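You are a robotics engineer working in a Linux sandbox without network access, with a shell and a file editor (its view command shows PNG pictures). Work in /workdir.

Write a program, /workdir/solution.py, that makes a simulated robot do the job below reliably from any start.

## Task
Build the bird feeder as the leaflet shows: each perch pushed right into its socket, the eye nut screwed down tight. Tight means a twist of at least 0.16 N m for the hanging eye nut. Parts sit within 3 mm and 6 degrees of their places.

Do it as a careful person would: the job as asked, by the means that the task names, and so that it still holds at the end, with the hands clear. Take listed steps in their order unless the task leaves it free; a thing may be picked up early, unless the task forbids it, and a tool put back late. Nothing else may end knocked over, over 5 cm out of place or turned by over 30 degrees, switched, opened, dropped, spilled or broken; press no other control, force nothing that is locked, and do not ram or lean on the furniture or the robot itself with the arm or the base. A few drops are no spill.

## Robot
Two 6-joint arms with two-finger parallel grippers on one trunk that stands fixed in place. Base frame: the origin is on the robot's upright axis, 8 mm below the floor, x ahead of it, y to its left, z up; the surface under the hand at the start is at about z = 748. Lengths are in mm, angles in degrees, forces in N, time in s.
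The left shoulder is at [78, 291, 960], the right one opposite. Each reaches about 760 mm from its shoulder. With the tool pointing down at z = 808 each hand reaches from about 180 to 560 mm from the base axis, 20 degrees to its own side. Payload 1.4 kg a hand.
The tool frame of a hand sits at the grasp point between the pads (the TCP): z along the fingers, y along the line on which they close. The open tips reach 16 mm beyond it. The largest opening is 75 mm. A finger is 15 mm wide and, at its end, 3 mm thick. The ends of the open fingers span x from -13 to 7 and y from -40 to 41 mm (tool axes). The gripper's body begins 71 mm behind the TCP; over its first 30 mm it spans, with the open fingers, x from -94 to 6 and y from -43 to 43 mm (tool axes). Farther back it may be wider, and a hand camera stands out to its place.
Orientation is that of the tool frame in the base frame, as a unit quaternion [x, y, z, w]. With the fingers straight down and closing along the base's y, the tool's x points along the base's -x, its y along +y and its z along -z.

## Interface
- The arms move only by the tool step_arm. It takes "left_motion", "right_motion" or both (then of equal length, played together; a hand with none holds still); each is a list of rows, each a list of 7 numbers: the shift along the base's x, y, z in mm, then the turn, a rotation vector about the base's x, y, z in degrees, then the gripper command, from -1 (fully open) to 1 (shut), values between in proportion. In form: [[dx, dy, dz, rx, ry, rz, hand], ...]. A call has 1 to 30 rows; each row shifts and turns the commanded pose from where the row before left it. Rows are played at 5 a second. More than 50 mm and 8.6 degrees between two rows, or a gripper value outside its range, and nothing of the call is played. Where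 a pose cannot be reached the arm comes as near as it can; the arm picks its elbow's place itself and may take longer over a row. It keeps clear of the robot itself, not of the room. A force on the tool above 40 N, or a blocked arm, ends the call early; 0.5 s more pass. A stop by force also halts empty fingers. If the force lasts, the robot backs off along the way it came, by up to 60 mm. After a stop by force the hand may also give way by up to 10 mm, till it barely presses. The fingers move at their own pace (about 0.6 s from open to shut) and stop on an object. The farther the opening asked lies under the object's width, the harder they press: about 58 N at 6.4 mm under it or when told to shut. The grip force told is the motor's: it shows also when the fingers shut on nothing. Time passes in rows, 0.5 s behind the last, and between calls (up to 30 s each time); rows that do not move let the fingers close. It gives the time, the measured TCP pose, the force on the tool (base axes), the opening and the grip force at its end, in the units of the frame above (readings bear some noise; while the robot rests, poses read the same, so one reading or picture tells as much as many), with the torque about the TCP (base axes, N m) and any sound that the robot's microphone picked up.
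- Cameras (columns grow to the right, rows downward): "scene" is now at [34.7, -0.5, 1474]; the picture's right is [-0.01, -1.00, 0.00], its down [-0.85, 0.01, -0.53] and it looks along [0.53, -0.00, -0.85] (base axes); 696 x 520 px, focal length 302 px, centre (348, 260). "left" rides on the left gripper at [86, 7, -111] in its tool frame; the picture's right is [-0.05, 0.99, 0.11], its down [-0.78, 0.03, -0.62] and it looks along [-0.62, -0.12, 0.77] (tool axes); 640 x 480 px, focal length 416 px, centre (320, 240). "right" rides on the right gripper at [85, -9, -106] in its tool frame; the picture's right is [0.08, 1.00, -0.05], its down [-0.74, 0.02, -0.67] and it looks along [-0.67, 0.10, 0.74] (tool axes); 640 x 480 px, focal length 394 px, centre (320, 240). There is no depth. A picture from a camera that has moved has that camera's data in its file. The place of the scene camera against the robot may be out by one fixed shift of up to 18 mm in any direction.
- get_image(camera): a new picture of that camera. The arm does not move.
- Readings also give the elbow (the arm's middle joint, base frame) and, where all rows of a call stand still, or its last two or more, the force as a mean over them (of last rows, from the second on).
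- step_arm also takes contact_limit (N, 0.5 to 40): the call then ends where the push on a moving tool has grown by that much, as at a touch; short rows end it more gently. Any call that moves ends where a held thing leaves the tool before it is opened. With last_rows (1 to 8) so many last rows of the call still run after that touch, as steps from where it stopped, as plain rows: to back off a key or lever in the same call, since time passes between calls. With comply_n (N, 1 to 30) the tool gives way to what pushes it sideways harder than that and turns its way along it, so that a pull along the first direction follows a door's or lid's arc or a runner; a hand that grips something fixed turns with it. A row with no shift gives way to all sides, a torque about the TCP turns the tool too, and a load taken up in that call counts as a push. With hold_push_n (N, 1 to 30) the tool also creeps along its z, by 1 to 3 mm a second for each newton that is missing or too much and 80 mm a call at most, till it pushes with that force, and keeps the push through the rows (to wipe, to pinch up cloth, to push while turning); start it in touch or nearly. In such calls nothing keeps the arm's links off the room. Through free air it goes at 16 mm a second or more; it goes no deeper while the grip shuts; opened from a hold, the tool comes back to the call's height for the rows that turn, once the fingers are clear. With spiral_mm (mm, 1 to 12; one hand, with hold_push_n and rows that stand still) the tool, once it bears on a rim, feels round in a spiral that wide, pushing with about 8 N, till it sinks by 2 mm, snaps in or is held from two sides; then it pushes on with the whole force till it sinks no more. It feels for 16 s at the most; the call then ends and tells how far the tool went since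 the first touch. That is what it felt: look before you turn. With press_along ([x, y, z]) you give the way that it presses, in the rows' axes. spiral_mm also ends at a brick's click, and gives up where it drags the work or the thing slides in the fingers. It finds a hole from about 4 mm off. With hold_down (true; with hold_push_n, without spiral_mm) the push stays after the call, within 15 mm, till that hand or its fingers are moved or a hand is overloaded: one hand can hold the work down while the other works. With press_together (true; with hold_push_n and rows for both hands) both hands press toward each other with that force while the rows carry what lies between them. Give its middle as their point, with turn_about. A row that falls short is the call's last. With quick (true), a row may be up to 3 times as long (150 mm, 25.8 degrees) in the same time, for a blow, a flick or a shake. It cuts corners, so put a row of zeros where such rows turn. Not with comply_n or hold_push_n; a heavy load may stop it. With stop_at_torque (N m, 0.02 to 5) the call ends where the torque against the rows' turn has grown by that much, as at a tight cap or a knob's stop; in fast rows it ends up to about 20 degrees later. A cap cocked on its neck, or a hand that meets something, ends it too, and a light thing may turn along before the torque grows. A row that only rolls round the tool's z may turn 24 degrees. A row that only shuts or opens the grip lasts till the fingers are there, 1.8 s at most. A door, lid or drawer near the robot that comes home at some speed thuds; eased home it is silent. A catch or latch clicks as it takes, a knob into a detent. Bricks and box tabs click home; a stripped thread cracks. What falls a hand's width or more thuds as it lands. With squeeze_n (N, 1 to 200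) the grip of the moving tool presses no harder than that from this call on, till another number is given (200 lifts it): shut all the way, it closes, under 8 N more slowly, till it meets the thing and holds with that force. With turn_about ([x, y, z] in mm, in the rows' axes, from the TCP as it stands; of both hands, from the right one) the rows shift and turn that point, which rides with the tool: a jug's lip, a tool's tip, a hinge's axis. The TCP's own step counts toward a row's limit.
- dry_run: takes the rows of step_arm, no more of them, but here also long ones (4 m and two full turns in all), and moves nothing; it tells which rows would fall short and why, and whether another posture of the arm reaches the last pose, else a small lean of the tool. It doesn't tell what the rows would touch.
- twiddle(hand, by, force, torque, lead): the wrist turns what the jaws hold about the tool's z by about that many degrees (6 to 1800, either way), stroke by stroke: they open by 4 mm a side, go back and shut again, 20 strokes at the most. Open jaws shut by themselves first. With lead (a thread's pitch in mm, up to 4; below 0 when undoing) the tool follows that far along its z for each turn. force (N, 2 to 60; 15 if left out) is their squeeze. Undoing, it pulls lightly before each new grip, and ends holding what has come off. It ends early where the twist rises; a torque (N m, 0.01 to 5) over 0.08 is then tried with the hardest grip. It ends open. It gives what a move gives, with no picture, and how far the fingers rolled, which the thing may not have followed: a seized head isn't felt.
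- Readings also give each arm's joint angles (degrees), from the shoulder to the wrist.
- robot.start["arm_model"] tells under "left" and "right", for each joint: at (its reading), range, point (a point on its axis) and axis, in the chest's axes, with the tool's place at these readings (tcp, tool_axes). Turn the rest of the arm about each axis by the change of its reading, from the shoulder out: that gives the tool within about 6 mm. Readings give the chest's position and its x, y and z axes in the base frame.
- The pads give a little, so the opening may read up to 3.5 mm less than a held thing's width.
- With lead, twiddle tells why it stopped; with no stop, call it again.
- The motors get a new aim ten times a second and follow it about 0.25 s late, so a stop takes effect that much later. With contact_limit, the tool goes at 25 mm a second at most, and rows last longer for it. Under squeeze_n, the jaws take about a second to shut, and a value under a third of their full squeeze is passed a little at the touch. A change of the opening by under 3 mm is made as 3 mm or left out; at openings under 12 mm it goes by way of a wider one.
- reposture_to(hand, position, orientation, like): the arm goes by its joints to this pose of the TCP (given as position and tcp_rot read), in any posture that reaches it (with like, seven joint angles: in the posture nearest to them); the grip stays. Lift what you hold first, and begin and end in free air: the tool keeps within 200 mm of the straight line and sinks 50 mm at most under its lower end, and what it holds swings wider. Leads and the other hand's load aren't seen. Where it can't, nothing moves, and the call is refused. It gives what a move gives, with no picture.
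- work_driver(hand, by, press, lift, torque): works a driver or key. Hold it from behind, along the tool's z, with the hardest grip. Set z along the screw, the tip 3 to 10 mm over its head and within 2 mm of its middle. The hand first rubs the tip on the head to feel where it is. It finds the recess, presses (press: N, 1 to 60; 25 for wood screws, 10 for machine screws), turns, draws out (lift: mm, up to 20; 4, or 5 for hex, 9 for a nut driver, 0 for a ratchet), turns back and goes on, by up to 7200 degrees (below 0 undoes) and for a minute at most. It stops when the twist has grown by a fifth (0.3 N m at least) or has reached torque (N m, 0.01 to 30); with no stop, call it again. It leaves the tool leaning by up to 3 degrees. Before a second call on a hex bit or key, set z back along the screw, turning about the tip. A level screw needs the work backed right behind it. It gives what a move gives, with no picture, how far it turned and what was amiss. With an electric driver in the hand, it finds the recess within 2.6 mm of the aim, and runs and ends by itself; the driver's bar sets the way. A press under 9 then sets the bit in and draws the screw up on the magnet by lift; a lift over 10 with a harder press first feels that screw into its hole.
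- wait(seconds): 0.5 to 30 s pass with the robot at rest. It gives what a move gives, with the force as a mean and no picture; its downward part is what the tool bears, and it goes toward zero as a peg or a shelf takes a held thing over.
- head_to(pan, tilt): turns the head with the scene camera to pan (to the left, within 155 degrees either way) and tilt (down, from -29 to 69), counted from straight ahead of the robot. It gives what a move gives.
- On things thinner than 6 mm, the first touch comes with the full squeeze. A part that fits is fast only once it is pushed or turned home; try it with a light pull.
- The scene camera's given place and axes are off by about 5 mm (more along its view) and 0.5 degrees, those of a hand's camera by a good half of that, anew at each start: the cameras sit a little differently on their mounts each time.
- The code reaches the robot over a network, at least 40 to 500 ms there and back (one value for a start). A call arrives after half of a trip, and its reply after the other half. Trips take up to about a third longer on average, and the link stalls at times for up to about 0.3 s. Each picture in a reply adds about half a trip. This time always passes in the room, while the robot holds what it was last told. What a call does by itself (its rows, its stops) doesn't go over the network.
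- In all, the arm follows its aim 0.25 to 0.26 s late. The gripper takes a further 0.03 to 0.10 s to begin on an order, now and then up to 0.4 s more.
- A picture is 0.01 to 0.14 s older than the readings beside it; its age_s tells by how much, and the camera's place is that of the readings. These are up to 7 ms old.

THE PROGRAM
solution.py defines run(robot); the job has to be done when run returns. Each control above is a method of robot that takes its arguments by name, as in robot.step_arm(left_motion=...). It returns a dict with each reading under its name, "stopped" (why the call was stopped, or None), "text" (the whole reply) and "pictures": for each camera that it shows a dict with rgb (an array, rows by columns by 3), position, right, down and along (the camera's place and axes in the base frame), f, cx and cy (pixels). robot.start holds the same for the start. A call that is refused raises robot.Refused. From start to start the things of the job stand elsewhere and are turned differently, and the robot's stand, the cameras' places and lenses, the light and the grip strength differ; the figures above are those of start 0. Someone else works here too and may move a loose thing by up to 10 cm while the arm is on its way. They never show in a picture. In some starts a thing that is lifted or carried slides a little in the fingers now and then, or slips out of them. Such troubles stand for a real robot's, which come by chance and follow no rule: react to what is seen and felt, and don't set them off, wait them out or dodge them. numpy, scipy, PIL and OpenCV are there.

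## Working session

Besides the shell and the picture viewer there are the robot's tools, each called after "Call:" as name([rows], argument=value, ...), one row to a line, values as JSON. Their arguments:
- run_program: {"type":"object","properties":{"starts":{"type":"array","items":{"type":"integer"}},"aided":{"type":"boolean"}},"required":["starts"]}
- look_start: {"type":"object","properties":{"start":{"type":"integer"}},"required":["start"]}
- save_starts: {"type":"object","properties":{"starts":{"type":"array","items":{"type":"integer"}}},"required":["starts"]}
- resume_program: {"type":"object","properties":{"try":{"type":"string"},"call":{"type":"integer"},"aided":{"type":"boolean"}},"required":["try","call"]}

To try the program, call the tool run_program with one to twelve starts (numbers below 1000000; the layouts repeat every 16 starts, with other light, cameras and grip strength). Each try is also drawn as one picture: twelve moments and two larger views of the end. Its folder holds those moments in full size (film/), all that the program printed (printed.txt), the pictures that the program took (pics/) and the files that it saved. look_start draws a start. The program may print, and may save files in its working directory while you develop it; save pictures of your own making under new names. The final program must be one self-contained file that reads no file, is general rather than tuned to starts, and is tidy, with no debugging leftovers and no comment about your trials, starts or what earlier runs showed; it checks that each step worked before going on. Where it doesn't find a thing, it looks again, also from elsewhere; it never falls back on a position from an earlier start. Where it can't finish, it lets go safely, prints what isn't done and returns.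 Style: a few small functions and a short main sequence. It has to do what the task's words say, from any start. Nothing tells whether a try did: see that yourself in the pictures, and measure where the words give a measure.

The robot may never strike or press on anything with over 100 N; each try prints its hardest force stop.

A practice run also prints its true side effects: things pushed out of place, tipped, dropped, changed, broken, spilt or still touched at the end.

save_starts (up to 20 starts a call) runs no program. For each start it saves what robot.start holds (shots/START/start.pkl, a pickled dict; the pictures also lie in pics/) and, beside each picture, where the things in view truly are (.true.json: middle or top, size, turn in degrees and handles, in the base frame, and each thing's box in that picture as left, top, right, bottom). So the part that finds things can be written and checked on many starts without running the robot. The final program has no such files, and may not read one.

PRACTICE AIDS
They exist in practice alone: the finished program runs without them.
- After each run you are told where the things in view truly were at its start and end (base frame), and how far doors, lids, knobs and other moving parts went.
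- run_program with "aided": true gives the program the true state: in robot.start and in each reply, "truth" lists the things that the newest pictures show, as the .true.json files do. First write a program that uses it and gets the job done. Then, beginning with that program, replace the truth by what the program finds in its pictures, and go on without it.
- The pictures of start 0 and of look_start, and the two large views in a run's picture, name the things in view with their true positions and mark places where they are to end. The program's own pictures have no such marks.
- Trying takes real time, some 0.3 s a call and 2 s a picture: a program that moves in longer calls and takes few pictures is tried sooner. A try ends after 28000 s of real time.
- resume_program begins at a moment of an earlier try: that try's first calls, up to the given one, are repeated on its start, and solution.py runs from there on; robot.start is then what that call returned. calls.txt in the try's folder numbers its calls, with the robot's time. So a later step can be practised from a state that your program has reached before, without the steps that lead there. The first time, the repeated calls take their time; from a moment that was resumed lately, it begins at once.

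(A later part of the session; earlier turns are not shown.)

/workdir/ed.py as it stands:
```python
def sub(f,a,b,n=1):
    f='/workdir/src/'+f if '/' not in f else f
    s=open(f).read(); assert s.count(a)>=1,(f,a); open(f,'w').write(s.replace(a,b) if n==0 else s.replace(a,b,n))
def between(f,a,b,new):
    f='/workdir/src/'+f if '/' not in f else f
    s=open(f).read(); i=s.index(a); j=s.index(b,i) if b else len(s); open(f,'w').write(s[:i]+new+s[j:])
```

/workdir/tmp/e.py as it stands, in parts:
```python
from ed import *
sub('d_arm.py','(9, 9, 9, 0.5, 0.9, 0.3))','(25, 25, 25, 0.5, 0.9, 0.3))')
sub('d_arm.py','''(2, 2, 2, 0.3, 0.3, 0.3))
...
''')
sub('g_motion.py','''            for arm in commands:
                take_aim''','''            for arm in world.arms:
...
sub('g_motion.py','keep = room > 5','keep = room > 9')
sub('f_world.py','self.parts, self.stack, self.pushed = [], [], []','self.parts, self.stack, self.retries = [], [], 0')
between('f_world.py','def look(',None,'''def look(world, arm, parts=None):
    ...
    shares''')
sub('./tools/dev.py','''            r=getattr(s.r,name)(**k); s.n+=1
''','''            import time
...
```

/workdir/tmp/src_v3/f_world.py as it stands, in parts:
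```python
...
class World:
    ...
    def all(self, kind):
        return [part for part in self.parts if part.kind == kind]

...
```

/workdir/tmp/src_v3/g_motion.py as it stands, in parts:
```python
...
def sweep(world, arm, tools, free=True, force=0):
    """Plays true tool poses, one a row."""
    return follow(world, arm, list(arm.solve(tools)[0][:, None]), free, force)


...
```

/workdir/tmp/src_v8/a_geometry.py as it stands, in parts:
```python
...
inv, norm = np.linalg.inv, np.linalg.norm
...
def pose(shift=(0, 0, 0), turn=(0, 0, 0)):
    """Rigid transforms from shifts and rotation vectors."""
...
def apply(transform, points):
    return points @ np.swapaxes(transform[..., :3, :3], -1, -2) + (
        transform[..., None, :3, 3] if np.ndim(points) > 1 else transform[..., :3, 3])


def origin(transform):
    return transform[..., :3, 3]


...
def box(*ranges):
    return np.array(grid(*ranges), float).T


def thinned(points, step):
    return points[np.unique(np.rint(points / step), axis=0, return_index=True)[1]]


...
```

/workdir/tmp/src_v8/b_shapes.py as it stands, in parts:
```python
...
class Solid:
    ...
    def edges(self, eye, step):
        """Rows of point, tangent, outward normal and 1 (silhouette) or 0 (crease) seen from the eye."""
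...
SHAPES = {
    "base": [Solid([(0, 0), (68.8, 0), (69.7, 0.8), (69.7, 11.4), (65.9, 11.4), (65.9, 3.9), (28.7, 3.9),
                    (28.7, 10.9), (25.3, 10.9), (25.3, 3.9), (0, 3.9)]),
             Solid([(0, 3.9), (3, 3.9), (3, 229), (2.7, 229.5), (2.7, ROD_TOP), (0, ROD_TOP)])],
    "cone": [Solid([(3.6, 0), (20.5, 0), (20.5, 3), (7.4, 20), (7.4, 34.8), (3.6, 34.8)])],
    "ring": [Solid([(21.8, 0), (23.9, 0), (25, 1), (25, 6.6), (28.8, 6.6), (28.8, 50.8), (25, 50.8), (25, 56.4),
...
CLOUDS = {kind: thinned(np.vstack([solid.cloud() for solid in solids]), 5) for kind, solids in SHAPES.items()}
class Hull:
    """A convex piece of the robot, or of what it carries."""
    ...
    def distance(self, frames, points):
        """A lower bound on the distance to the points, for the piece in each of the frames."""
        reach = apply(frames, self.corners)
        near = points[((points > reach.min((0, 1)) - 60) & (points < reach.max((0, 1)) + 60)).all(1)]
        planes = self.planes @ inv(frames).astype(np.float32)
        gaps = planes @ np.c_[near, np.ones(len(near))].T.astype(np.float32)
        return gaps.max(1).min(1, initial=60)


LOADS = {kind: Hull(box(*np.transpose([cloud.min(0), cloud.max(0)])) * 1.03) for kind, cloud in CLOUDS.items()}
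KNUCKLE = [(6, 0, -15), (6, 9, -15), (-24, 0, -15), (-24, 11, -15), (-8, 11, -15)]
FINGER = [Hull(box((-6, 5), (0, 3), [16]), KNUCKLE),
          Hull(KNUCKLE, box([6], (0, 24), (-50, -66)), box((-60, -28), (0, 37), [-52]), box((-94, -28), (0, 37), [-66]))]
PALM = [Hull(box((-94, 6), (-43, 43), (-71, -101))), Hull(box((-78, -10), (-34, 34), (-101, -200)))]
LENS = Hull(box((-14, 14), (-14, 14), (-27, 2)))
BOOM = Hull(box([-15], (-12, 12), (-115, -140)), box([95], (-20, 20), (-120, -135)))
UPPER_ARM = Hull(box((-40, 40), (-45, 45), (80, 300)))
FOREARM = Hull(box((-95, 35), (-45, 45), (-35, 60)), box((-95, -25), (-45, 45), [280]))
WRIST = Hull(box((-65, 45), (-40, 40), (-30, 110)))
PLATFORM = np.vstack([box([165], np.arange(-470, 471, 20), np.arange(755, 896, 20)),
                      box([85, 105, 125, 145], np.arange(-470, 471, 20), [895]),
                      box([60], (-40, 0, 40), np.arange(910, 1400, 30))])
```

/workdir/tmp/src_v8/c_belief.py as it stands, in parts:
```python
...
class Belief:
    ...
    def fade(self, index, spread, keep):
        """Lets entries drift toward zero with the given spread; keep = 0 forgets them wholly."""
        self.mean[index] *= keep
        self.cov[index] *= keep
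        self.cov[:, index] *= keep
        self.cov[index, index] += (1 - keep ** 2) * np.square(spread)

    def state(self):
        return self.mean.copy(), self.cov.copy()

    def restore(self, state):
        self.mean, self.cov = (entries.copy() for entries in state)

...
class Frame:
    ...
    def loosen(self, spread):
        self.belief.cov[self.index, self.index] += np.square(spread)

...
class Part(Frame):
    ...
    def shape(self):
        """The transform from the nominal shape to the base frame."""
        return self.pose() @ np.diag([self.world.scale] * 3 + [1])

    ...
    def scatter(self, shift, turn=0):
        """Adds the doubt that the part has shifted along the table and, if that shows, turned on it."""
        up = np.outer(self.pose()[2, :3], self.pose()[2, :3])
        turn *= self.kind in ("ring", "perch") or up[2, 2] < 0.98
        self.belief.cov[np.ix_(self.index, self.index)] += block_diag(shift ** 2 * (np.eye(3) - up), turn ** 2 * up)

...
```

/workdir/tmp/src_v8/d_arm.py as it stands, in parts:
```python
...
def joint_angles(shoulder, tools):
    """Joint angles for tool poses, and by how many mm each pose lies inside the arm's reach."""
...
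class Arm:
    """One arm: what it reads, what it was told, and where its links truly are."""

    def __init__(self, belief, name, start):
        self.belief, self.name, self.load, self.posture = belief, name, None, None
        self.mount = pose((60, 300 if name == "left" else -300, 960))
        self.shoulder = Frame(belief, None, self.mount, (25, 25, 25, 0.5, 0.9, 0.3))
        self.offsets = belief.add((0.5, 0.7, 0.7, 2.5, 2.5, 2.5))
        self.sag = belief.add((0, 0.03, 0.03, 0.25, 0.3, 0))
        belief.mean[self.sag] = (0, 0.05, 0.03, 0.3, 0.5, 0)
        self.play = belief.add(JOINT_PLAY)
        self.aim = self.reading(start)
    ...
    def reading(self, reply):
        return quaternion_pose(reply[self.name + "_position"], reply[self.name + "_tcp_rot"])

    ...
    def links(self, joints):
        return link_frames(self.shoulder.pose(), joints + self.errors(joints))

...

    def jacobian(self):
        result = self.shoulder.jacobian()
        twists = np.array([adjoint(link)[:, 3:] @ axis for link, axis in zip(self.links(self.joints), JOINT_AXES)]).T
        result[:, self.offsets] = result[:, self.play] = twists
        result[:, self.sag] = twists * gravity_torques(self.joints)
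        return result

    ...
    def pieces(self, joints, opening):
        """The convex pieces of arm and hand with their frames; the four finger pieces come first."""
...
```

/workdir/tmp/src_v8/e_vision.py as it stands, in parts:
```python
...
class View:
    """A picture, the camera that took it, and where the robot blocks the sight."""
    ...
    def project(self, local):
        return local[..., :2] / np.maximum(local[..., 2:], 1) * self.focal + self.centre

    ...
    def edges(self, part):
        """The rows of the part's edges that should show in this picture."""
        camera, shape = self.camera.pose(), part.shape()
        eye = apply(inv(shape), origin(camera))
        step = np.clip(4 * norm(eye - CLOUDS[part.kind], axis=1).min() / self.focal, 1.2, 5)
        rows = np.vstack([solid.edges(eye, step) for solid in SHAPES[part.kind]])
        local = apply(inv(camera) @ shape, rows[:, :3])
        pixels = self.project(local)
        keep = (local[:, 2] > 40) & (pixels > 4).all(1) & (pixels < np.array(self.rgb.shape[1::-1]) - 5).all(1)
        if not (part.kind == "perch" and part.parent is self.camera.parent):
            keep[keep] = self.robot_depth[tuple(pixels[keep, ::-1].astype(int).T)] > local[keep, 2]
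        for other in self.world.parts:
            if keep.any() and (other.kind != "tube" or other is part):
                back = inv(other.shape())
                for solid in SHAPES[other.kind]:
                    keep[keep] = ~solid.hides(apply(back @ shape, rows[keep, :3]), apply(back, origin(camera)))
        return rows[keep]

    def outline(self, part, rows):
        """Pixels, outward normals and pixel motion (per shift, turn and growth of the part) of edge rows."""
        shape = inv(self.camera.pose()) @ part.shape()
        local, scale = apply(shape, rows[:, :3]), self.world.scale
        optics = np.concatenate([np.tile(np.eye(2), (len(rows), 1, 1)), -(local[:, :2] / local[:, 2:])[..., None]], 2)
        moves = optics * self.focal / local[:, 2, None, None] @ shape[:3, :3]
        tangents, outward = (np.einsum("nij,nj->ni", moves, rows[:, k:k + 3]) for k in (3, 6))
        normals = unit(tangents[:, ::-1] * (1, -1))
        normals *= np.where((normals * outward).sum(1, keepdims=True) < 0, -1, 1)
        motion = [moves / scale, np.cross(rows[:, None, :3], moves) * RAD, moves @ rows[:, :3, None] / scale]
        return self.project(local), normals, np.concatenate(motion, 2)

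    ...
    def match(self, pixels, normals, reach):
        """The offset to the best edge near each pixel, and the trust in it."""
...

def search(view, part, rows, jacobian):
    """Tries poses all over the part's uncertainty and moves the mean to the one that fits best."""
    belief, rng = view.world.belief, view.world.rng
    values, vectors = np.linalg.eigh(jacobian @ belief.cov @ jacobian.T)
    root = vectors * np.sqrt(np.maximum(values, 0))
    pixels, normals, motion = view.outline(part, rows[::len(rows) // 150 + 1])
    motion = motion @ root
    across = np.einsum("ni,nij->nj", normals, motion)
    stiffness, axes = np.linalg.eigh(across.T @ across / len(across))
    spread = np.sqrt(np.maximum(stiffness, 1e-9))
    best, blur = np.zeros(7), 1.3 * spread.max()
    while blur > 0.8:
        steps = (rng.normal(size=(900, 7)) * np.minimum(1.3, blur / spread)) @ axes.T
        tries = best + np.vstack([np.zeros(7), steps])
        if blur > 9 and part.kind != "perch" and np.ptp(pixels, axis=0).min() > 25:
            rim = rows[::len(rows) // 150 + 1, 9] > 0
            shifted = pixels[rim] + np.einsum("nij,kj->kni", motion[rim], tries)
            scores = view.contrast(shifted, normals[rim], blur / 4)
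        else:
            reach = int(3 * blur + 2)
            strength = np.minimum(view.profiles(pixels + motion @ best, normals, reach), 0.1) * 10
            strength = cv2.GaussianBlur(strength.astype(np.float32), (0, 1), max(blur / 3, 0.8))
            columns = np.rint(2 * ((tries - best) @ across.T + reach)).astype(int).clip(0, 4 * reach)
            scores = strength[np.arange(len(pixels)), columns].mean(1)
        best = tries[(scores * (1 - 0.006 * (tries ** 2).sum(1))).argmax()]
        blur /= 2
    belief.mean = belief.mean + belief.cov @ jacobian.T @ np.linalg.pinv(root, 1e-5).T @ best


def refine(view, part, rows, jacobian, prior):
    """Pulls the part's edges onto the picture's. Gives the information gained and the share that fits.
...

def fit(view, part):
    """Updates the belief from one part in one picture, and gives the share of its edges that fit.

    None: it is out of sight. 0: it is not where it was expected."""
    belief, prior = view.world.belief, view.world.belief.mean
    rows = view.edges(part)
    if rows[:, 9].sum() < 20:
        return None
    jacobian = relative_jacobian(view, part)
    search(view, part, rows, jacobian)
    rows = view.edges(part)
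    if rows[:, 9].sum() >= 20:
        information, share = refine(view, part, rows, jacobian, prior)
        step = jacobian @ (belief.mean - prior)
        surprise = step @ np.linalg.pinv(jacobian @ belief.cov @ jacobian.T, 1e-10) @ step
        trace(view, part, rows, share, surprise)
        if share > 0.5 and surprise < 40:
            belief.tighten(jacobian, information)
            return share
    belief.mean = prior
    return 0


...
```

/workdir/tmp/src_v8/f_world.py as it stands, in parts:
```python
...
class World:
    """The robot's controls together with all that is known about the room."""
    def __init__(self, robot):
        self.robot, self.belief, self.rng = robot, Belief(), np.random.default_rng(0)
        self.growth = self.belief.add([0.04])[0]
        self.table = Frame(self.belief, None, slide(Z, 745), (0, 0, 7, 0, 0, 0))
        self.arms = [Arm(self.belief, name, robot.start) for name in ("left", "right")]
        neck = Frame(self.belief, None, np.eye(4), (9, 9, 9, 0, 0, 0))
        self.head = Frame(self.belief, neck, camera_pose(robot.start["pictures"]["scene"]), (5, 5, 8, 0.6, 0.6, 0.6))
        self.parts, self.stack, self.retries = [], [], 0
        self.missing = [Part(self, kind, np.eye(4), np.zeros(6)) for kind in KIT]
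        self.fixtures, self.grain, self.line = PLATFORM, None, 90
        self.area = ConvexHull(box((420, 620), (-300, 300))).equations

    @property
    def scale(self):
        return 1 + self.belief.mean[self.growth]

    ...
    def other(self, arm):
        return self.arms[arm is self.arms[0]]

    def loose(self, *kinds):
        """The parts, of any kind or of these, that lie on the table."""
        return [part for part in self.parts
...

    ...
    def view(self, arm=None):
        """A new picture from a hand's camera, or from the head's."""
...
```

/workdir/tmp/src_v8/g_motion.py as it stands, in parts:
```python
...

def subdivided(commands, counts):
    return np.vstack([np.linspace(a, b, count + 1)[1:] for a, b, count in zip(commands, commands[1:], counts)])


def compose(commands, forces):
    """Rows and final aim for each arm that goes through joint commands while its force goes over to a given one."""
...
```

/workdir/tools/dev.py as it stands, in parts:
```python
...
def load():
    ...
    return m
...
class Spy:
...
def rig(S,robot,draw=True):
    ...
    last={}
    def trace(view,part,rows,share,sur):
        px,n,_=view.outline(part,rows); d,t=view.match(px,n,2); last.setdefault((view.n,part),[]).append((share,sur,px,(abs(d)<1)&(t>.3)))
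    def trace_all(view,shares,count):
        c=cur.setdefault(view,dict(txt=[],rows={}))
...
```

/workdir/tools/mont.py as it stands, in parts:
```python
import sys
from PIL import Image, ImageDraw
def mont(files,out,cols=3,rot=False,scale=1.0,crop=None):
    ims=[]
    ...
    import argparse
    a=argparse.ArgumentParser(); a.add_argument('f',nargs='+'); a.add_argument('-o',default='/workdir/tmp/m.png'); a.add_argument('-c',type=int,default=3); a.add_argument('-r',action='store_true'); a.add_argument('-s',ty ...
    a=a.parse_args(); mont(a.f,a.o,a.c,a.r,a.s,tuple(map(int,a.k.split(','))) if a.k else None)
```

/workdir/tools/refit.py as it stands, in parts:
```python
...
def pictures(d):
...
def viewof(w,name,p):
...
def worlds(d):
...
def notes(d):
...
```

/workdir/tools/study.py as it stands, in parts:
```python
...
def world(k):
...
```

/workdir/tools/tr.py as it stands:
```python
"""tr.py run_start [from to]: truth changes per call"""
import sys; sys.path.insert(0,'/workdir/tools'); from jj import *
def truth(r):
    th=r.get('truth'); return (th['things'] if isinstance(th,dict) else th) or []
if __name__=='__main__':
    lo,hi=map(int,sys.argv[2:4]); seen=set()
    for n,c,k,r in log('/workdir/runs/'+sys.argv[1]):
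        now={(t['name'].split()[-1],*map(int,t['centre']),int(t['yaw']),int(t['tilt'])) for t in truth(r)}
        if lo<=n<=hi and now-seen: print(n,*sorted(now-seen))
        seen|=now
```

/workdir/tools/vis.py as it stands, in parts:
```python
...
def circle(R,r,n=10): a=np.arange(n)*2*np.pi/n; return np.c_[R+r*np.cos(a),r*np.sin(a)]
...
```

```bash
cd /workdir && cat > tmp/e1.py <<'EOF'
from ed import *
between('b_shapes.py','KNUCKLE =','LENS =','''KNUCKLE = [(6, 0, -15), (6, 9, -15), (-34, 0, -15), (-34, 4, -15), (-24, 11, -15), (-8, 11, -15)]
FINGER = [Hull(box((-4.5, 5.5), (0, 3), [16]), box([-10], (0, 3), [13]), KNUCKLE),
          Hull(KNUCKLE, box([6], (0, 24), (-50, -66)), box((-64, -28), (0, 37), [-52]), box((-94, -28), (0, 37), [-66]))]
PALM = [Hull(box((-94, 6), (-43, 43), (-65, -101))), Hull(box((-78, -10), (-34, 34), (-101, -200)))]
''')
sub('b_shapes.py','''        return gaps.max(1).min(1, initial=60)

''','''        return gaps.max(1).min(1, initial=60)

    def hides(self, points, eye):
        """Which of the points this piece hides from the eye."""
        samples = np.linspace(points, eye, 60)[2:]
        return ((samples @ self.planes[:, :3].T + self.planes[:, 3]).max(2) < 0.3).any(0)


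def finger_edges():
    """Edge rows, as a solid gives them, for the wide open fingers in the hand's own camera."""
    corners = [(-42, 39.6, -23.9), (-9.8, 38, 13), (-4.2, 38, 16), (5, 38, 16), (6.2, 40.6, 15.5), (5.7, 45.9, -11.5), (5.7, 57, -38)]
    points = subdivided(corners, (24, 3, 6, 2, 12, 14))
    rows = np.c_[points, np.gradient(points, axis=0), points - points.mean(0), np.ones(len(points))]
    return np.vstack([rows, rows * ([1, -1, 1] * 3 + [1])])

''')
sub('g_motion.py','''def subdivided(commands, counts):
    return np.vstack([np.linspace(a, b, count + 1)[1:] for a, b, count in zip(commands, commands[1:], counts)])


''','')
sub('a_geometry.py','''def thinned(''','''def subdivided(corners, counts):
    return np.vstack([np.linspace(a, b, count + 1)[1:] for a, b, count in zip(corners, corners[1:], counts)])


def thinned(''')
sub('d_arm.py','''    """One arm: what it reads, what it was told, and where its links truly are."""
''','''    """One arm: what it reads, what it was told, and where its links truly are."""
    kind = "hand"
''')
sub('d_arm.py','''    def jacobian(self):
        result = self.shoulder''','''    shape = pose

    def jacobian(self):
        result = self.shoulder''')
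between('e_vision.py','''        camera, shape = self.camera.pose(), part.shape()
''','''    def outline(''','''        camera, shape, hand = self.camera.pose(), part.shape(), self.camera.parent
        if part is hand:
            return finger_edges()
        eye = apply(inv(shape), origin(camera))
        step = np.clip(4 * norm(eye - CLOUDS[part.kind], axis=1).min() / self.focal, 1.2, 5)
        rows = np.vstack([solid.edges(eye, step) for solid in SHAPES[part.kind]])
        local = apply(inv(camera) @ shape, rows[:, :3])
        pixels = self.project(local)
        keep = (local[:, 2] > 40) & (pixels > 4).all(1) & (pixels < np.array(self.rgb.shape[1::-1]) - 5).all(1)
        screens = [(solid, other.shape()) for other in self.world.parts for solid in SHAPES[other.kind]
                   if other.kind != "tube" or other is part]
        if part.kind == "perch" and part.parent is hand:
            screens += hand.pieces(hand.joints, hand.opening)[:4]
        else:
            keep[keep] = self.robot_depth[tuple(pixels[keep, ::-1].astype(int).T)] > local[keep, 2]
        for body, frame in screens:
            if keep.any():
                keep[keep] = ~body.hides(apply(inv(frame) @ shape, rows[keep, :3]), apply(inv(frame), origin(camera)))
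        return rows[keep]

''')
sub('e_vision.py','part.kind != "perch" and np.ptp','part.kind not in ("perch", "hand") and np.ptp')
sub('f_world.py','self.belief.add([0.04])[0]','self.belief.add([0])[0]')
sub('f_world.py','''(-300, 300))).equations
''','''(-300, 300))).equations
        for arm in self.arms:
            fit(View(self, robot.start["pictures"][arm.name], arm.camera), arm)
        self.belief.fade([self.growth], [0.04], 0)
''')
sub('./tools/dev.py',"def trace(view,part,rows,share,sur):\n","def trace(view,part,rows,share,sur):\n        if part.kind=='hand': return note0('HAND',share,sur,part.belief.mean[part.camera.index])\n")
EOF
PYTHONPATH=$PYTHONPATH:/workdir python tmp/e1.py && cat > tmp/t.py <<'EOF'
import sys,types; sys.path.insert(0,'/workdir/tools'); from refit import *
S.trace=lambda v,p,r,sh,su: print(p.name,round(sh,2),round(su,1),p.belief.mean[p.camera.index],end=' | ')
for f in sorted(glob.glob('/workdir/shots/*/start.pkl'))[:8]:
    w=S.World(types.SimpleNamespace(start=pickle.load(open(f,'rb')))); print(np.sqrt(np.diag(w.belief.cov))[w.arms[0].camera.index])
EOF
python tmp/t.py; tools/n.sh 036 20 0 2000 130 'look|settle|seek|found' | head -80
```

```text
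left 0.97 4.8 [ 3.53  3.31  0.8  -0.25  0.11 -0.13] | right 0.99 1.0 [ 1.24 -0.37  2.05  0.01 -0.04 -0.19] | [0.55 0.33 0.3  0.16 0.19 0.08]
left 0.99 2.0 [-1.01  3.09  1.83  0.04  0.02  0.06] | right 1.0 4.2 [ 2.02 -2.29  4.29  0.32 -0.01 -0.08] | [0.56 0.34 0.29 0.16 0.2  0.08]
left 0.98 3.4 [ 2.06  2.32 -2.39 -0.26  0.2   0.12] | right 1.0 1.1 [ 0.64 -0.35  2.94  0.08  0.14 -0.02] | [0.58 0.36 0.35 0.18 0.21 0.1 ]
left 0.98 3.3 [ 3.38 -2.44  0.45  0.07  0.11 -0.16] | right 0.98 8.4 [-4.42  3.63  3.14  0.13  0.01  0.45] | [0.55 0.35 0.33 0.17 0.2  0.08]
left 0.99 0.6 [-0.93  1.15 -1.4  -0.08  0.03 -0.05] | right 0.98 2.2 [-0.52 -0.39  3.53 -0.06 -0.03  0.31] | [0.56 0.35 0.32 0.17 0.21 0.09]
left 0.99 3.8 [-1.84 -0.74 -6.09 -0.04  0.04 -0.11] | right 0.99 1.3 [1.45 0.8  1.9  0.13 0.1  0.16] | [0.51 0.34 0.3  0.16 0.17 0.09]
left 0.98 5.0 [ 1.34  4.14 -4.31  0.09 -0.02 -0.17] | right 1.0 0.8 [ 1.13 -1.36 -1.32  0.05 -0.06 -0.11] | [0.59 0.38 0.34 0.17 0.21 0.09]
left 0.98 5.6 [ 3.92  3.33  3.91  0.02  0.05 -0.07] | right 0.95 4.1 [ 1.61 -2.62 -1.26  0.32 -0.17 -0.3 ] | [0.55 0.35 0.28 0.16 0.2  0.08]
0 STEP finding the parts
23 LOST nut 0.76 0.55 [ 479.2 -184.44 757.3 ]
40 CHECKPOINT finding_the_parts call 40
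40 STEP mapping the table
40 ROOM -6.5 0.98 745.16
40 CHECKPOINT mapping_the_table call 40
40 STEP making room round the base
40 LINE 140 [0 0 0 0 0 0 0 0 0 0 2 1 0 0 4 3 0 0]
40 STROKES [ 8.93 18. 8.54 108. ]
40 CHECKPOINT making_room_round_the_base call 40
40 STEP cone
40 FETCH cone 12.96 right 70.0 58.0
51 grip cone 12.6 [-0.88 -0.91 -1.61 0.03 0.03 0.07]
53 stand by -70 240 5 0.69
56 watch [ 0.57 0.74 0.28 0.09 -0.06 0.05]
60 watch [ 0.55 0.42 0.36 0.27 -0.07 0.02]
60 line up [ 1.05 -0.35 -4.8 ]
61 thrust 1.18
62 pressed 4.95
62 pressed 4.95
63 entered 4.48 [-2.78 -2.38 -4.48]
65 watch [ 0.69 0.69 0.31 0.24 -0.08 0.04]
68 seat [-0.46 0.26 0.15 -0.19 -0.2 -0.26]
73 PLACED cone [ 0.51 -0.53 -0.05] 1.1 -170.28
73 CHECKPOINT cone call 73
73 STEP lower ring
73 FETCH ring 5.85 left -39.93 58.0
79 grip ring 54.9 [ 1.74 -0.21 3.18 -0.08 -0.62 -0.03]
83 stand by 120 240 20 0.33
87 watch [-0.73 -0.12 -0.57 0.34 -0.02 -0.17]
90 watch [-0.75 -0.23 0.03 -0.01 -0.1 -0.18]
93 watch [-0.96 0.05 0.23 -0.05 -0.02 -0.15]
93 line up [-0.55 0.7 -4.94]
94 thrust 0.75
95 pressed 1.83
96 pressed 5.34
97 entered 5.44 [-0.65 1.62 -5.44]
99 watch [-0.11 -1.13 0.02 -1.87 -1.25 -0.93]
101 seat [-0.59 -0.9 0.52 -1.35 0.23 -0.34]
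106 PLACED ring [ 0.28 -0.61 0.2 ] 0.5 179.56
106 CHECKPOINT lower_ring call 106
106 STEP first perch
106 PERCH 0 4.59 left
106 FETCH perch 5.52 left -89.11 24.0
114 grip perch 6.3 [-0.06 1.49 -0.09 0.02 0.29 0.16]
124 grip ring 54.9 [-0.09 0.75 1.45 -0.08 0.23 -0.1 ]
126 watch [-2.33 -0.57 -1.4 0.16 2.51 -0.06]
129 watch [-2.67 -0.46 -1.79 0.36 2.42 -0.13]
132 watch [-2.89 -0.38 -2.02 0.36 2.46 -0.19]
132 line up [ 4.58 -3.42 0.34]
133 thrust 0.81
134 pressed 2.4
135 pressed 9.43
136 entered 9.17 [ 7.7 -5.08 3.21]
138 watch [-3.24 -0.32 -2.95 0.27 0.27 -0.09]
141 slid [ 1.37 -0.11 0.91]
143 pushed [3.91 0.76 0.95] 12.0
144 relaxed [ 0.81 -0.29 -0.41]
151 oblique -1.83
151 stand by -90 190 20 0.68
153 PERCHED -0.39 -41.15
153 CHECKPOINT first_perch call 153
153 STEP second perch
153 PERCH 180 4.38 right
153 FETCH perch 3.21 right 90.37 16.0
159 grip perch 6.6 [ 0.34 0.03 -1.57 -0.04 -0.05 -0.07]
168 grip ring 54.6 [ 0.35 0.3 0.39 -0.09 -0.36 -0.13]
170 watch [-6.54 1.41 0.21 0.47 1.97 0.55]
173 watch [-6.06 1.26 1.07 0.55 1.67 0.75]
178 watch [-5.93 1.21 0.9 0.81 2.34 0.95]
178 line up [-5.91 5.1 0.71]
179 thrust -6.78
180 pressed -6.56
181 pressed -5.94
183 entered 6.79 [-7.16 2.11 -0.38]
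185 watch [-5.96 1.15 0.86 0.73 2.88 1.06]
188 slid [-3.97 4.11 -1.49]
190 pushed [ 0.98 7.51 -1.45] 12.0
191 relaxed [-0.58 8.48 -2.35]
198 oblique -3.78
```

```bash
cd /workdir && cat tools/pp.py tools/tp.py; cat > tmp/pb.py <<'EOF'
"""perch-on-rest benchmark: start axially off, see whether the fit returns"""
import sys,types; sys.path.insert(0,'/workdir/tools'); from refit import *
rep=int(sys.argv[1]); sig=float(sys.argv[2])
e0=S.View.edges
def edges(v,p):
    r=e0(v,p)
    return np.repeat(r,1+(rep-1)*(abs(r[:,0])>33),0) if p.kind=='perch' else r
S.View.edges=edges
bad=tot=0
for d in sorted(glob.glob('/workdir/runs/036_start*')):
    if not os.path.isdir(d): continue
    N=notes(d); P=pictures(d); W=worlds(d); L={n:r for n,c,k,r in log(d)}
    for g in [n for n,t in N if t.startswith('grip perch')][:3]:
        out=[]
        for n,name,p in [x for x in P if x[0]<g][-2:]:
            w=W(n); arm=[a for a in w.arms if a.name==name][0]; v=viewof(w,name,p)
            tool=arm.links(S.joint_angles(arm.mount,arm.reading(L[g]))[0])[-1]
            if not w.loose('perch'): continue
            pe=min(w.loose('perch'),key=lambda q:S.norm(S.origin(q.pose())-S.origin(tool)))
            st=w.belief.state(); res=[]; sh=[]; p0=pe.pose()
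            for off in (-16,-8,0,8,16):
                w.belief.restore(st); w.belief.mean[pe.index[0]]+=off; pe.scatter(2,4); pe.loosen((sig,0,0,0,0,0))
                s=S.fit(v,pe); res.append((S.inv(p0)@pe.pose())[0,3] if s else np.nan); sh.append(s or 0)
            b=(~(abs(res-np.nanmedian(res))<1.5)).sum(); bad+=b; tot+=5
            if b or abs(np.nanmedian(res))>3: print(d[-7:],n,np.round(res,1),np.round(sh,2))
print(bad,tot)
EOF
export OMP_NUM_THREADS=1; (python tmp/pb.py 1 12 | tail -1) & python tmp/pb.py 4 12; wait
```

```text
"""pp.py run start..: believed/true shortfall of each perch through its insertion"""
import sys; sys.path.insert(0,'/workdir/tools'); from refit import *
from tr import truth
for st in sys.argv[2:]:
    d=f'/workdir/runs/{sys.argv[1]}_start{st}'; N={}
    for n,t in notes(d): N.setdefault(n,[]).append(t)
    arm=None; s=1; ring=None; P=None; side=None
    for n,c,k,r in log(d):
        th=truth(r)
        for t in th:
            if t['name']=='feeder base': s=t['size'][2]/247; b=np.array(t['centre'])
        for t in N.get(n,[]):
            a=t.replace('[',' ').split()
            if a[0]=='PERCH': arm=a[3]; print(f'\n{st} {n} {arm[0]}',end=' '); P=None
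            if a[0] in('slid','pushed','relaxed','PERCHED') and arm:
                if P is None: P=np.array(r[arm+'_position'])
                near=lambda name,p:min([np.array(x['centre']) for x in th if x['name']==name] or [p+999],key=lambda c:S.norm(c-p))
                p=near('wooden perch',P); g=near('port ring',np.r_[b[:2],p[2]+14])
                ok=S.norm(p-P)<30
                if ok: P=p
                tr=S.norm((p-g)[:2])-63.7*s
                print(f"{a[0][0]}{float(a[1])*(1 if a[0]=='PERCHED' else -1):.1f}/"+(f'{tr:.1f}' if ok and abs(tr)<30 else '?'),end=' ')
"""tp.py run_start from to: true perch centre near the feeder in the frame of the nearest ring (out, side, up), its yaw against the ring"""
import sys; sys.path.insert(0,'/workdir/tools'); from refit import *
from tr import truth
lo,hi=map(int,sys.argv[2:4]); seen=set(); R={}
for n,c,k,r in log('/workdir/runs/'+sys.argv[1]):
    th=truth(r)
    for t in th:
        if t['name']=='feeder base': b=np.array(t['centre']); s=t['size'][2]/247
    for t in th:
        if t['name']=='port ring' and S.norm((t['centre']-b)[:2])<20: R[t['centre'][2]>b[2]-40]=t
    now=set()
    for t in th:
        if t['name']=='wooden perch' and S.norm((t['centre']-b)[:2])<125 and R:
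            g=min(R.values(),key=lambda g:abs(g['centre'][2]-t['centre'][2])); l=S.apply(S.inv(S.pose(g['centre'],g['yaw']*S.Z)),np.array(t['centre']))
            now.add((*t['centre'],t['yaw']))
            if lo<=n<=hi and (*t['centre'],t['yaw']) not in seen: print(f"{n}{'-+'[int(l[0]>0)]}({abs(l[0])-63.7*s:.0f} {l[1]:.0f} {l[2]+13.3*s:.0f} y{S.wrap(t['yaw']-g['yaw'],180):.0f} dz{np.ptp(t['foot_top_z']):.0f})",end=' ')
    seen|=now
print()
start20 110 [8.1 5.9 6.1 6.  6.2] [0.76 0.92 0.92 0.92 0.93]
start20 112 [ nan  2.3  2.4  7.8 13.1] [0.   0.87 0.87 0.7  0.7 ]
start20 155 [ 0.4 11.7  1.4  7.9  1.6] [0.7  0.83 0.83 0.91 0.77]
start20 157 [ 6.8 11.7  2.6 11.7 11.7] [0.74 0.84 0.64 0.84 0.83]
start21 110 [ 4.   5.8  6.   5.9 16.7] [0.89 0.99 0.99 0.99 0.71]
start21 113 [ 2.8  1.8  1.3  1.6 17.4] [0.67 0.95 0.93 0.95 0.7 ]
start21 163 [ 0.   0.6  0.6  0.6 11.4] [0.85 0.99 0.99 0.97 0.75]
start21 299 [ 0.4  1.9  1.9  2.  13.2] [0.8  0.96 0.95 0.95 0.69]
start21 301 [-1.5 -0.4 -0.4  4.5  2.5] [0.82 0.99 0.99 0.78 0.76]
start22 107 [-19.9  -0.1  -0.    0.    0.1] [0.73 0.89 0.92 0.89 0.9 ]
start22 154 [-7.   0.4  0.4  9.9 13.2] [0.78 0.97 0.97 0.75 0.71]
start22 156 [ nan -0.9 -0.9 -0.8 16.8] [0.   0.93 0.93 0.93 0.74]
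start22 279 [-17.6 -13.   -0.8  -0.7  -0.6] [0.7  0.79 0.98 0.98 0.98]
start22 281 [-15.3 -15.3  -0.4  -0.3  11. ] [0.74 0.74 0.92 0.92 0.73]
start24 197 [-9.   5.9 -0.8 -0.6 14.5] [0.71 0.8  0.89 0.89 0.67]
start24 199 [-0.1 -9.7 -0.   0.3  8.1] [0.91 0.7  0.91 0.91 0.86]
start26 162 [-4.3  1.4  1.4  8.5  8.9] [0.73 0.94 0.94 0.72 0.73]
start26 225 [-1.9 -1.7 -1.5 -1.4  7.9] [0.97 0.97 0.99 0.99 0.84]
start26 227 [-23.4  -2.7  -2.5  -2.6   5.7] [0.72 0.98 0.98 0.99 0.84]
start26 271 [-1.6 -1.3 -1.4  nan  nan] [0.96 0.95 0.95 0.   0.  ]
start26 274 [ nan -3.  -2.7 -2.7  7.9] [0.   1.   0.95 1.   0.69]
start27 106 [-21.5 -12.3   1.3   1.5   1.6] [0.68 0.68 0.85 0.84 0.84]
start27 109 [-16.   -0.6  -0.5  -0.5  -0.4] [0.73 0.77 0.78 0.78 0.8 ]
start27 161 [-34.6   4.5   4.6   4.7  20.2] [0.51 0.89 0.88 0.88 0.73]
start27 163 [-0.3 -0.3 -0.2  7.5  7.9] [0.86 0.88 0.88 0.7  0.67]
start27 443 [  1.3 -11.9   1.4   1.4  -9.7] [0.9  0.68 0.9  0.9  0.63]
start27 446 [-15.8 -11.8   1.1   1.1  29.3] [0.68 0.76 0.87 0.87 0.54]
start28 112 [-16.3   2.3   2.6   2.7   2.9] [0.64 0.83 0.82 0.85 0.86]
start28 164 [-30.7  -9.6 -10.7  -9.2   3.3] [0.88 0.71 0.67 0.72 0.59]
start28 166 [-15.   -4.8  -5.6  -7.1  17.9] [0.73 0.9  0.89 0.87 0.63]
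start28 289 [-19.6 -19.5 -26.    2.5  11.3] [0.87 0.86 0.71 0.64 0.58]
start28 291 [-12.4 -12.3   2.    1.6   1.6] [0.82 0.84 0.88 0.85 0.85]
start29 115 [-15.2 -19.1   9.4   2.6  19. ] [0.63 0.56 0.82 0.73 0.88]
start29 117 [ 2.8 -1.  -0.6  9.5 18.5] [0.73 0.71 0.69 0.85 0.92]
start29 189 [-17.3   9.6   6.2   6.7  15.5] [0.67 0.81 0.9  0.89 0.69]
start29 192 [4.1 0.  7.5 7.8 7.8] [0.72 0.89 0.84 0.84 0.84]
start29 300 [-15.6 -15.5  -1.3  -1.2  -1.2] [0.83 0.81 0.84 0.85 0.86]
start29 302 [-6.4 -1.1 -1.1 -1.2 -1.4] [0.66 0.81 0.82 0.79 0.68]
start30 93 [-5.5 -5.3 -5.1 -4.9 -4.6] [0.93 0.94 0.91 0.94 0.75]
start30 95 [-5.   0.1  0.1  0.1  0.2] [0.73 0.93 0.94 0.94 0.94]
start30 107 [-7.4 -7.3 -6.1  2.6  2.9] [0.8  0.8  0.82 0.8  0.79]
start30 109 [-13.1   1.   -0.1   0.3  -0.1] [0.7  0.75 0.69 0.73 0.69]
start30 164 [-0.8 -0.6 -0.6  7.7 -0.4] [0.86 0.86 0.86 0.69 0.86]
start30 166 [nan 2.4 2.4 2.6 2.5] [0.   0.89 0.88 0.89 0.88]
start34 331 [-10.   11.9  19.1  21.6  22. ] [0.7  0.89 0.8  0.85 0.9 ]
start34 333 [-14.7 -13.4  13.1  19.3  18.9] [0.67 0.58 0.6  0.65 0.72]
start34 382 [0.1 6.  6.5 7.7 7.6] [0.88 0.85 0.85 0.87 0.87]
start34 384 [ 3.4  9.2 10.  11.5 11.6] [0.64 0.7  0.76 0.82 0.86]
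start34 494 [-1.9  7.7  6.9 17.1 17.5] [0.84 0.89 0.88 0.86 0.87]
start34 496 [-20.6   1.    8.6  19.1  23.8] [0.65 0.61 0.61 0.67 0.69]
start41 148 [-0.5 -0.3 -0.3 -0.2 11.3] [0.86 0.91 0.91 0.92 0.75]
start41 199 [-0.5  0.6  2.5  2.3 17.7] [0.85 0.89 0.9  0.87 0.8 ]
start41 203 [ nan  4.1  1.   2.6 13.8] [0.   0.63 0.82 0.83 0.7 ]
start41 407 [ 1.8  1.8  2.1  2.4 17.6] [0.87 0.89 0.87 0.88 0.77]
115 300
146 300/workdir/tmp/pb.py:24: RuntimeWarning: All-NaN slice encountered
  b=(~(abs(res-np.nanmedian(res))<1.5)).sum(); bad+=b; tot+=5
```

```bash
cd /workdir && cat > tmp/e1.py <<'EOF'
from ed import *
sub('e_vision.py','''        return rows[keep]
''','''        return np.repeat(rows, keep * (1 + 2 * (part.kind == "perch") * (abs(rows[:, 0]) > PERCH_HALF - 2)), 0)
''')
sub('e_vision.py','''def fit(view, part):''','''def sweep(view, part, rows, jacobian, prior):
    """Moves a perch along its length, where little but its ends tells the place, to where it fits best."""
    belief, steps = view.world.belief, np.linspace(-3.5, 3.5, 121)
    shifts = steps * np.sqrt(jacobian[0] @ belief.cov @ jacobian[0]) - jacobian[0] @ (belief.mean - prior)
    matches = [view.match(*view.outline(part, rows + shift * np.eye(10)[0])[:2], 2) for shift in shifts]
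    scores = [np.average(trust / (1 + offsets ** 4), weights=1 + 2 * rows[:, 9]) for offsets, trust in matches]
    belief.mean[part.index[0]] += shifts[np.argmax(scores - 0.008 * steps ** 2)]


def fit(view, part):''')
sub('e_vision.py','''    search(view, part, rows, jacobian)
''','''    search(view, part, rows, jacobian)
    if part.kind == "perch":
        refine(view, part, rows, jacobian, prior)
        sweep(view, part, rows, jacobian, prior)
''')
EOF
PYTHONPATH=$PYTHONPATH:/workdir python tmp/e1.py; export OMP_NUM_THREADS=1; time python tmp/pb.py 1 12
```

```text
start20 110 [5.6 5.8 6.  5.5 6.1] [0.92 0.93 0.93 0.92 0.93]
start20 112 [nan 2.3 2.4 2.4 2.4] [0.   0.89 0.88 0.88 0.87]
start20 155 [7.8 7.8 7.9 7.9 8. ] [0.92 0.92 0.92 0.92 0.92]
start20 157 [18.3 18.3 17.2 19.  18.9] [0.84 0.85 0.85 0.84 0.84]
start21 110 [5.4 5.8 6.  6.2 6.2] [0.99 0.99 0.99 0.99 0.99]
start22 156 [ nan -0.9 -0.9 -0.8 -0.8] [0.   0.94 0.94 0.94 0.94]
start26 271 [-1.7 -1.5 -1.4 -1.1  nan] [0.97 0.97 0.96 0.95 0.  ]
start26 274 [-2.9  nan -2.7 -2.6 -2.6] [0.98 0.   0.97 0.97 1.  ]
start27 161 [nan 4.3 4.5 4.6 4.7] [0.   0.89 0.89 0.89 0.89]
start28 164 [-23.7 -23.2 -29.4 -28.3 -25.9] [0.89 0.88 0.83 0.8  0.77]
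start28 166 [-5.4 -5.7 -5.9 -5.1 -5.3] [0.92 0.91 0.9  0.92 0.91]
start28 289 [-19.6 -19.5  -7.9 -17.5 -19.2] [0.87 0.87 0.88 0.82 0.87]
start28 291 [-12.2 -12.3   1.7   1.9   1.5] [0.85 0.86 0.9  0.9  0.88]
start29 115 [20.1 20.2 19.  19.5 19.2] [0.99 0.92 0.87 0.89 0.87]
start29 117 [18.3 18.4 18.5 18.3 18.3] [0.92 0.97 0.97 0.87 0.89]
start29 189 [-1.2  5.8 -1.1 -1.   6.3] [0.93 0.91 0.92 0.9  0.9 ]
start29 192 [ nan -0.3 -5.5 -5.4  7.6] [0.   0.9  0.89 0.89 0.85]
start30 93 [-5.5 -5.3 -5.1 -4.9 -4.7] [0.92 0.94 0.94 0.91 0.95]
start30 107 [ 1.6  2.  -6.6  2.6  3. ] [0.81 0.8  0.83 0.81 0.81]
start34 331 [10.2 12.1 12.2 21.7 21.8] [0.68 0.91 0.91 0.91 0.92]
start34 333 [ nan  nan 21.1 14.2 14.2] [0.   0.   0.63 0.77 0.76]
start34 382 [6.6 7.3 7.  7.9 7.8] [0.88 0.88 0.87 0.9  0.89]
start34 384 [ 2.  11.3 13.6 12.8 12.8] [0.82 0.69 0.78 0.92 0.94]
start34 494 [ 7.3  7.2  7.5 17.3 16.9] [0.9  0.92 0.89 0.85 0.88]
start34 496 [ nan 13.1  4.2 13.2 23. ] [0.   0.66 0.77 0.64 0.77]
start41 199 [2.6 0.5 2.2 2.5 3.8] [0.91 0.9  0.91 0.91 0.94]
start41 203 [ nan  4.6 -0.3  2.2  3.3] [0.   0.83 0.83 0.84 0.81]
37 300
real	0m40.768s
user	0m40.612s
sys	0m0.134s
```

```bash
cd /workdir && cat > tmp/pv.py <<'EOF'
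import sys; sys.path.insert(0,'/workdir/tools'); from refit import *
from mont import mont
ims=[]
for a in sys.argv[1:]:
    st,n=map(int,a.split(':')); d=f'/workdir/runs/036_start{st}'
    N=notes(d); P=pictures(d); W=worlds(d); L={n:r for n,c,k,r in log(d)}; g=min(m for m,t in N if t.startswith('grip perch') and m>n)
    _,name,p=[x for x in P if x[0]==n][0]
    w=W(n); arm=[a for a in w.arms if a.name==name][0]; v=viewof(w,name,p)
    tool=arm.links(S.joint_angles(arm.mount,arm.reading(L[g]))[0])[-1]
    pe=min(w.loose('perch'),key=lambda q:S.norm(S.origin(q.pose())-S.origin(tool)))
    pe.scatter(2,4); pe.loosen((12,0,0,0,0,0)); S.fit(v,pe); r=v.edges(pe); px=v.outline(pe,r[abs(r[:,0])>33])[0]
    c=v.project(S.apply(S.inv(v.camera.pose()),S.origin(pe.pose()))); k=2.4
    im=cv2.warpAffine(v.rgb,np.array([[-k,0,200+k*c[0]],[0,-k,220+k*c[1]]]),(400,440),flags=cv2.INTER_CUBIC)
    for q in px: cv2.circle(im,tuple(np.rint((200,220)-k*(q-c)).astype(int)),1,(0,0,255),-1)
    cv2.putText(im,a,(5,20),0,.6,(255,0,255),2); ims.append(im)
mont(ims,'tmp/m.png',4)
EOF
python tmp/pv.py 28:164 28:291 29:189 29:192 30:107 34:331 34:496 41:203
```

```text
(no output)
```

View /workdir/tmp/m.png

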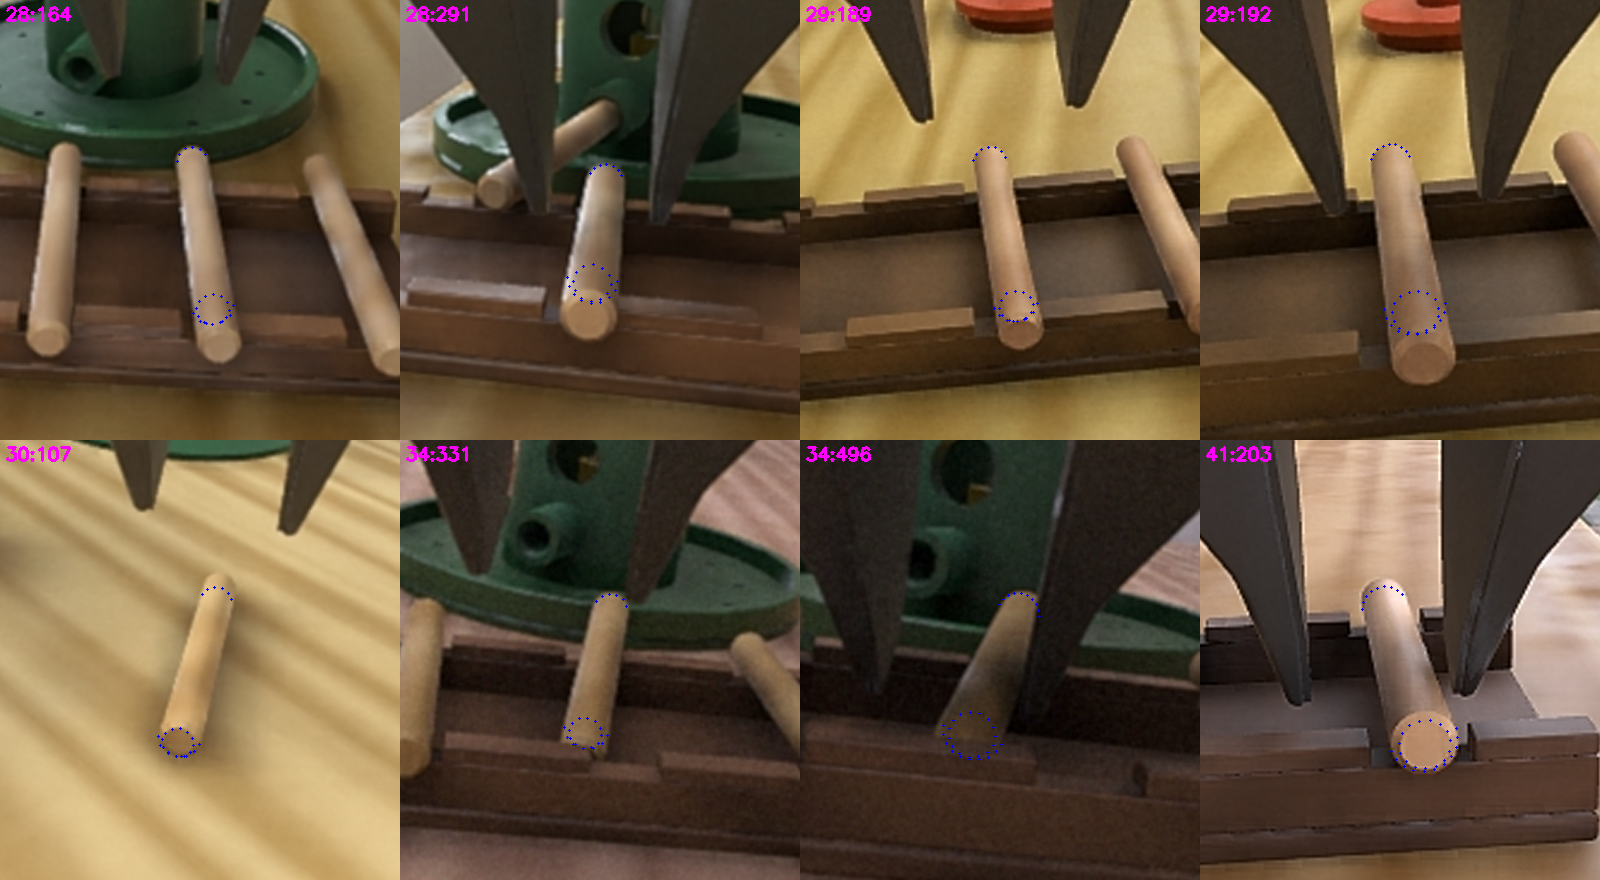

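```bash
cd /workdir && cat tmp/e2e.py; cat tools/tr.py; ls runs | tr '\n' ' '; df -h /workdir | tail -1
```

```text
"""end-to-end replay of the first survey with the real detector"""
import os; os.environ['OMP_NUM_THREADS']=os.environ['OPENBLAS_NUM_THREADS']='1'
import sys,time; sys.path.insert(0,'/workdir/tools'); from refit import *; from tr import truth
cv2.setNumThreads(1)
D=sorted(glob.glob('/workdir/runs/033_*'))+sorted(glob.glob('/workdir/runs/032_*'))
for d in D[int(sys.argv[1])::2] if len(sys.argv[1])==1 else ['/workdir/runs/'+a for a in sys.argv[1:]]:
    W=worlds(d); P=pictures(d)[:15]; w=W(P[0][0]); w.grain=None; w.area=S.ConvexHull(S.box((420, 620), (-300, 300))).equations; t0=time.time()
    b=w.belief; b.mean=np.r_[b.mean,np.zeros(6)]; b.cov=np.pad(b.cov,(0,6)); w.head.put(S.Frame(b,None,np.eye(4),(9,9,9,0,0,0)),w.head.nominal,(5,5,8,.6,.6,.6))
    th={}
    for n,c,k,r in log(d):
        if n<=P[-1][0]:
            for t in truth(r): th[t['name'],tuple(t['centre'])]=t
    ev=[]; S.note=lambda *a:ev.append(f'{i}:{a[0][0]}{a[1][:2]}{a[2]:.2f}'+(f'/{a[3]:.2f}' if a[0]=='LOST' else ''))
    sur={}; allsur=[]; S.trace=lambda v,p,r,sh,su:sur.update({sh:su})
    def ta(v,shares,c):
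        allsur.extend(sur.get(s,99) for s in shares.values() if s is not None)
        if len(sys.argv[1])>1: ev.extend(f'{p.kind[:3]}:{s:.2f}/{sur.get(s,0):.0f}' for p,s in shares.items() if s is not None)
    S.trace_all=ta
    for std,i in [(std,i) for std in (1.85,1.65,1.45) for i in [2,0,1,6,7,5,8,3,12,13,11,14,9]]:
        if std<1.8 and not w.missing: break
        n,name,p=P[i]; old=W(n); ev+=[f'\n[{i}]']*(len(sys.argv[1])>1)
        for a,b in zip(w.arms,old.arms): a.follow(S.link_frames(b.mount,b.joints)[-1])
        v=viewof(w,name,p); w.view=lambda arm:v; S.scan(w,None,std); ev+=[f'lv{w.level:.1f} s{w.scale:.3f}']*(len(sys.argv[1])>1)
    E=[]
    for q in w.parts:
        c=q.point(0,0,22 if q.kind=='nut' else 0)[:2]; t=min((t for t in th.values() if dev.KIND.get(t['name'])==q.kind),key=lambda t:S.norm(c-t['centre'][:2]))
        E.append((q.kind,c-t['centre'][:2],S.wrap(S.azimuth(q.pose()[:3,0])-t['yaw'],360 if q.kind=='nut' else 180)*(q.kind in('nut','ring','perch'))))
    C=np.array([S.origin(q.pose())[:2] for q in w.parts]); ee=np.array([e[1] for e in E]); m=0
    res=min(((lambda r:r-np.median(r,0))(ee-a*C[:,::-1]*(-1,1)) for a in np.arange(-.05,.05,.001)),key=lambda r:S.norm(r,axis=1).sum()); E=[(k,r,y) for (k,_,y),r in zip(E,res)]
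    print(d[-3:],f'{S.norm(res,axis=1).mean():.1f}mm sur {np.median(allsur):.1f} {np.percentile(allsur,90):.0f} rej {allsur.count(99)} ds {w.scale-[t for t in th.values() if t["name"]=="feeder base"][0]["size"][2]/247:.3f} dz {w.level-[t for t in th.values() if t["name"]=="feeder base"][0]["foot_top_z"][0]:.0f}','MISSING' if w.missing else '',*[q.kind for q in w.missing],*[f'BAD {k} {S.norm(e-m):.0f} {y:.0f};' for k,e,y in E if S.norm(e-m)>7 or abs(y)>7],'|',*[e for e in ev if not e.startswith('2:f')],flush=True)
"""tr.py run_start [from to]: truth changes per call"""
import sys; sys.path.insert(0,'/workdir/tools'); from jj import *
def truth(r):
    th=r.get('truth'); return (th['things'] if isinstance(th,dict) else th) or []
if __name__=='__main__':
    lo,hi=map(int,sys.argv[2:4]); seen=set()
    for n,c,k,r in log('/workdir/runs/'+sys.argv[1]):
        now={(t['name'].split()[-1],*map(int,t['centre']),int(t['yaw']),int(t['tilt'])) for t in truth(r)}
        if lo<=n<=hi and now-seen: print(n,*sorted(now-seen))
        seen|=now
002_start1 003_start3 004_start3 005_start3 006_start3 007_start10 007_start3 007_start4 008_start3 010_start3 011_start3 012_start3 013_start3 014_start3 015_start3 016_start3 017_start3 017_start4 018_start3 019_start3 020_start3 021_start3 022_start3 023_start3 024_start3 025_start3 026_start3 027_start0 027_start1 027_start10 027_start11 027_start2 027_start3 027_start4 027_start5 027_start6 027_start7 027_start8 027_start9 028_start3 029_start0 029_start15 029_start3 029_start9 030_start0 030_start3 031_start0 031_start3 032_start0 032_start15 032_start3 032_start9 033_start100 033_start101 033_start102 033_start103 033_start104 033_start105 033_start106 033_start107 033_start96 033_start97 033_start98 033_start99 034_start16 034_start17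 034_start18 034_start19 034_start25 034_start31 035_start25 036_start20 036_start21 036_start22 036_start23 036_start24 036_start26 036_start27 036_start28 036_start29 036_start30 036_start34 036_start41 /dev/vda        252G  6.0G   76G   8% /
```

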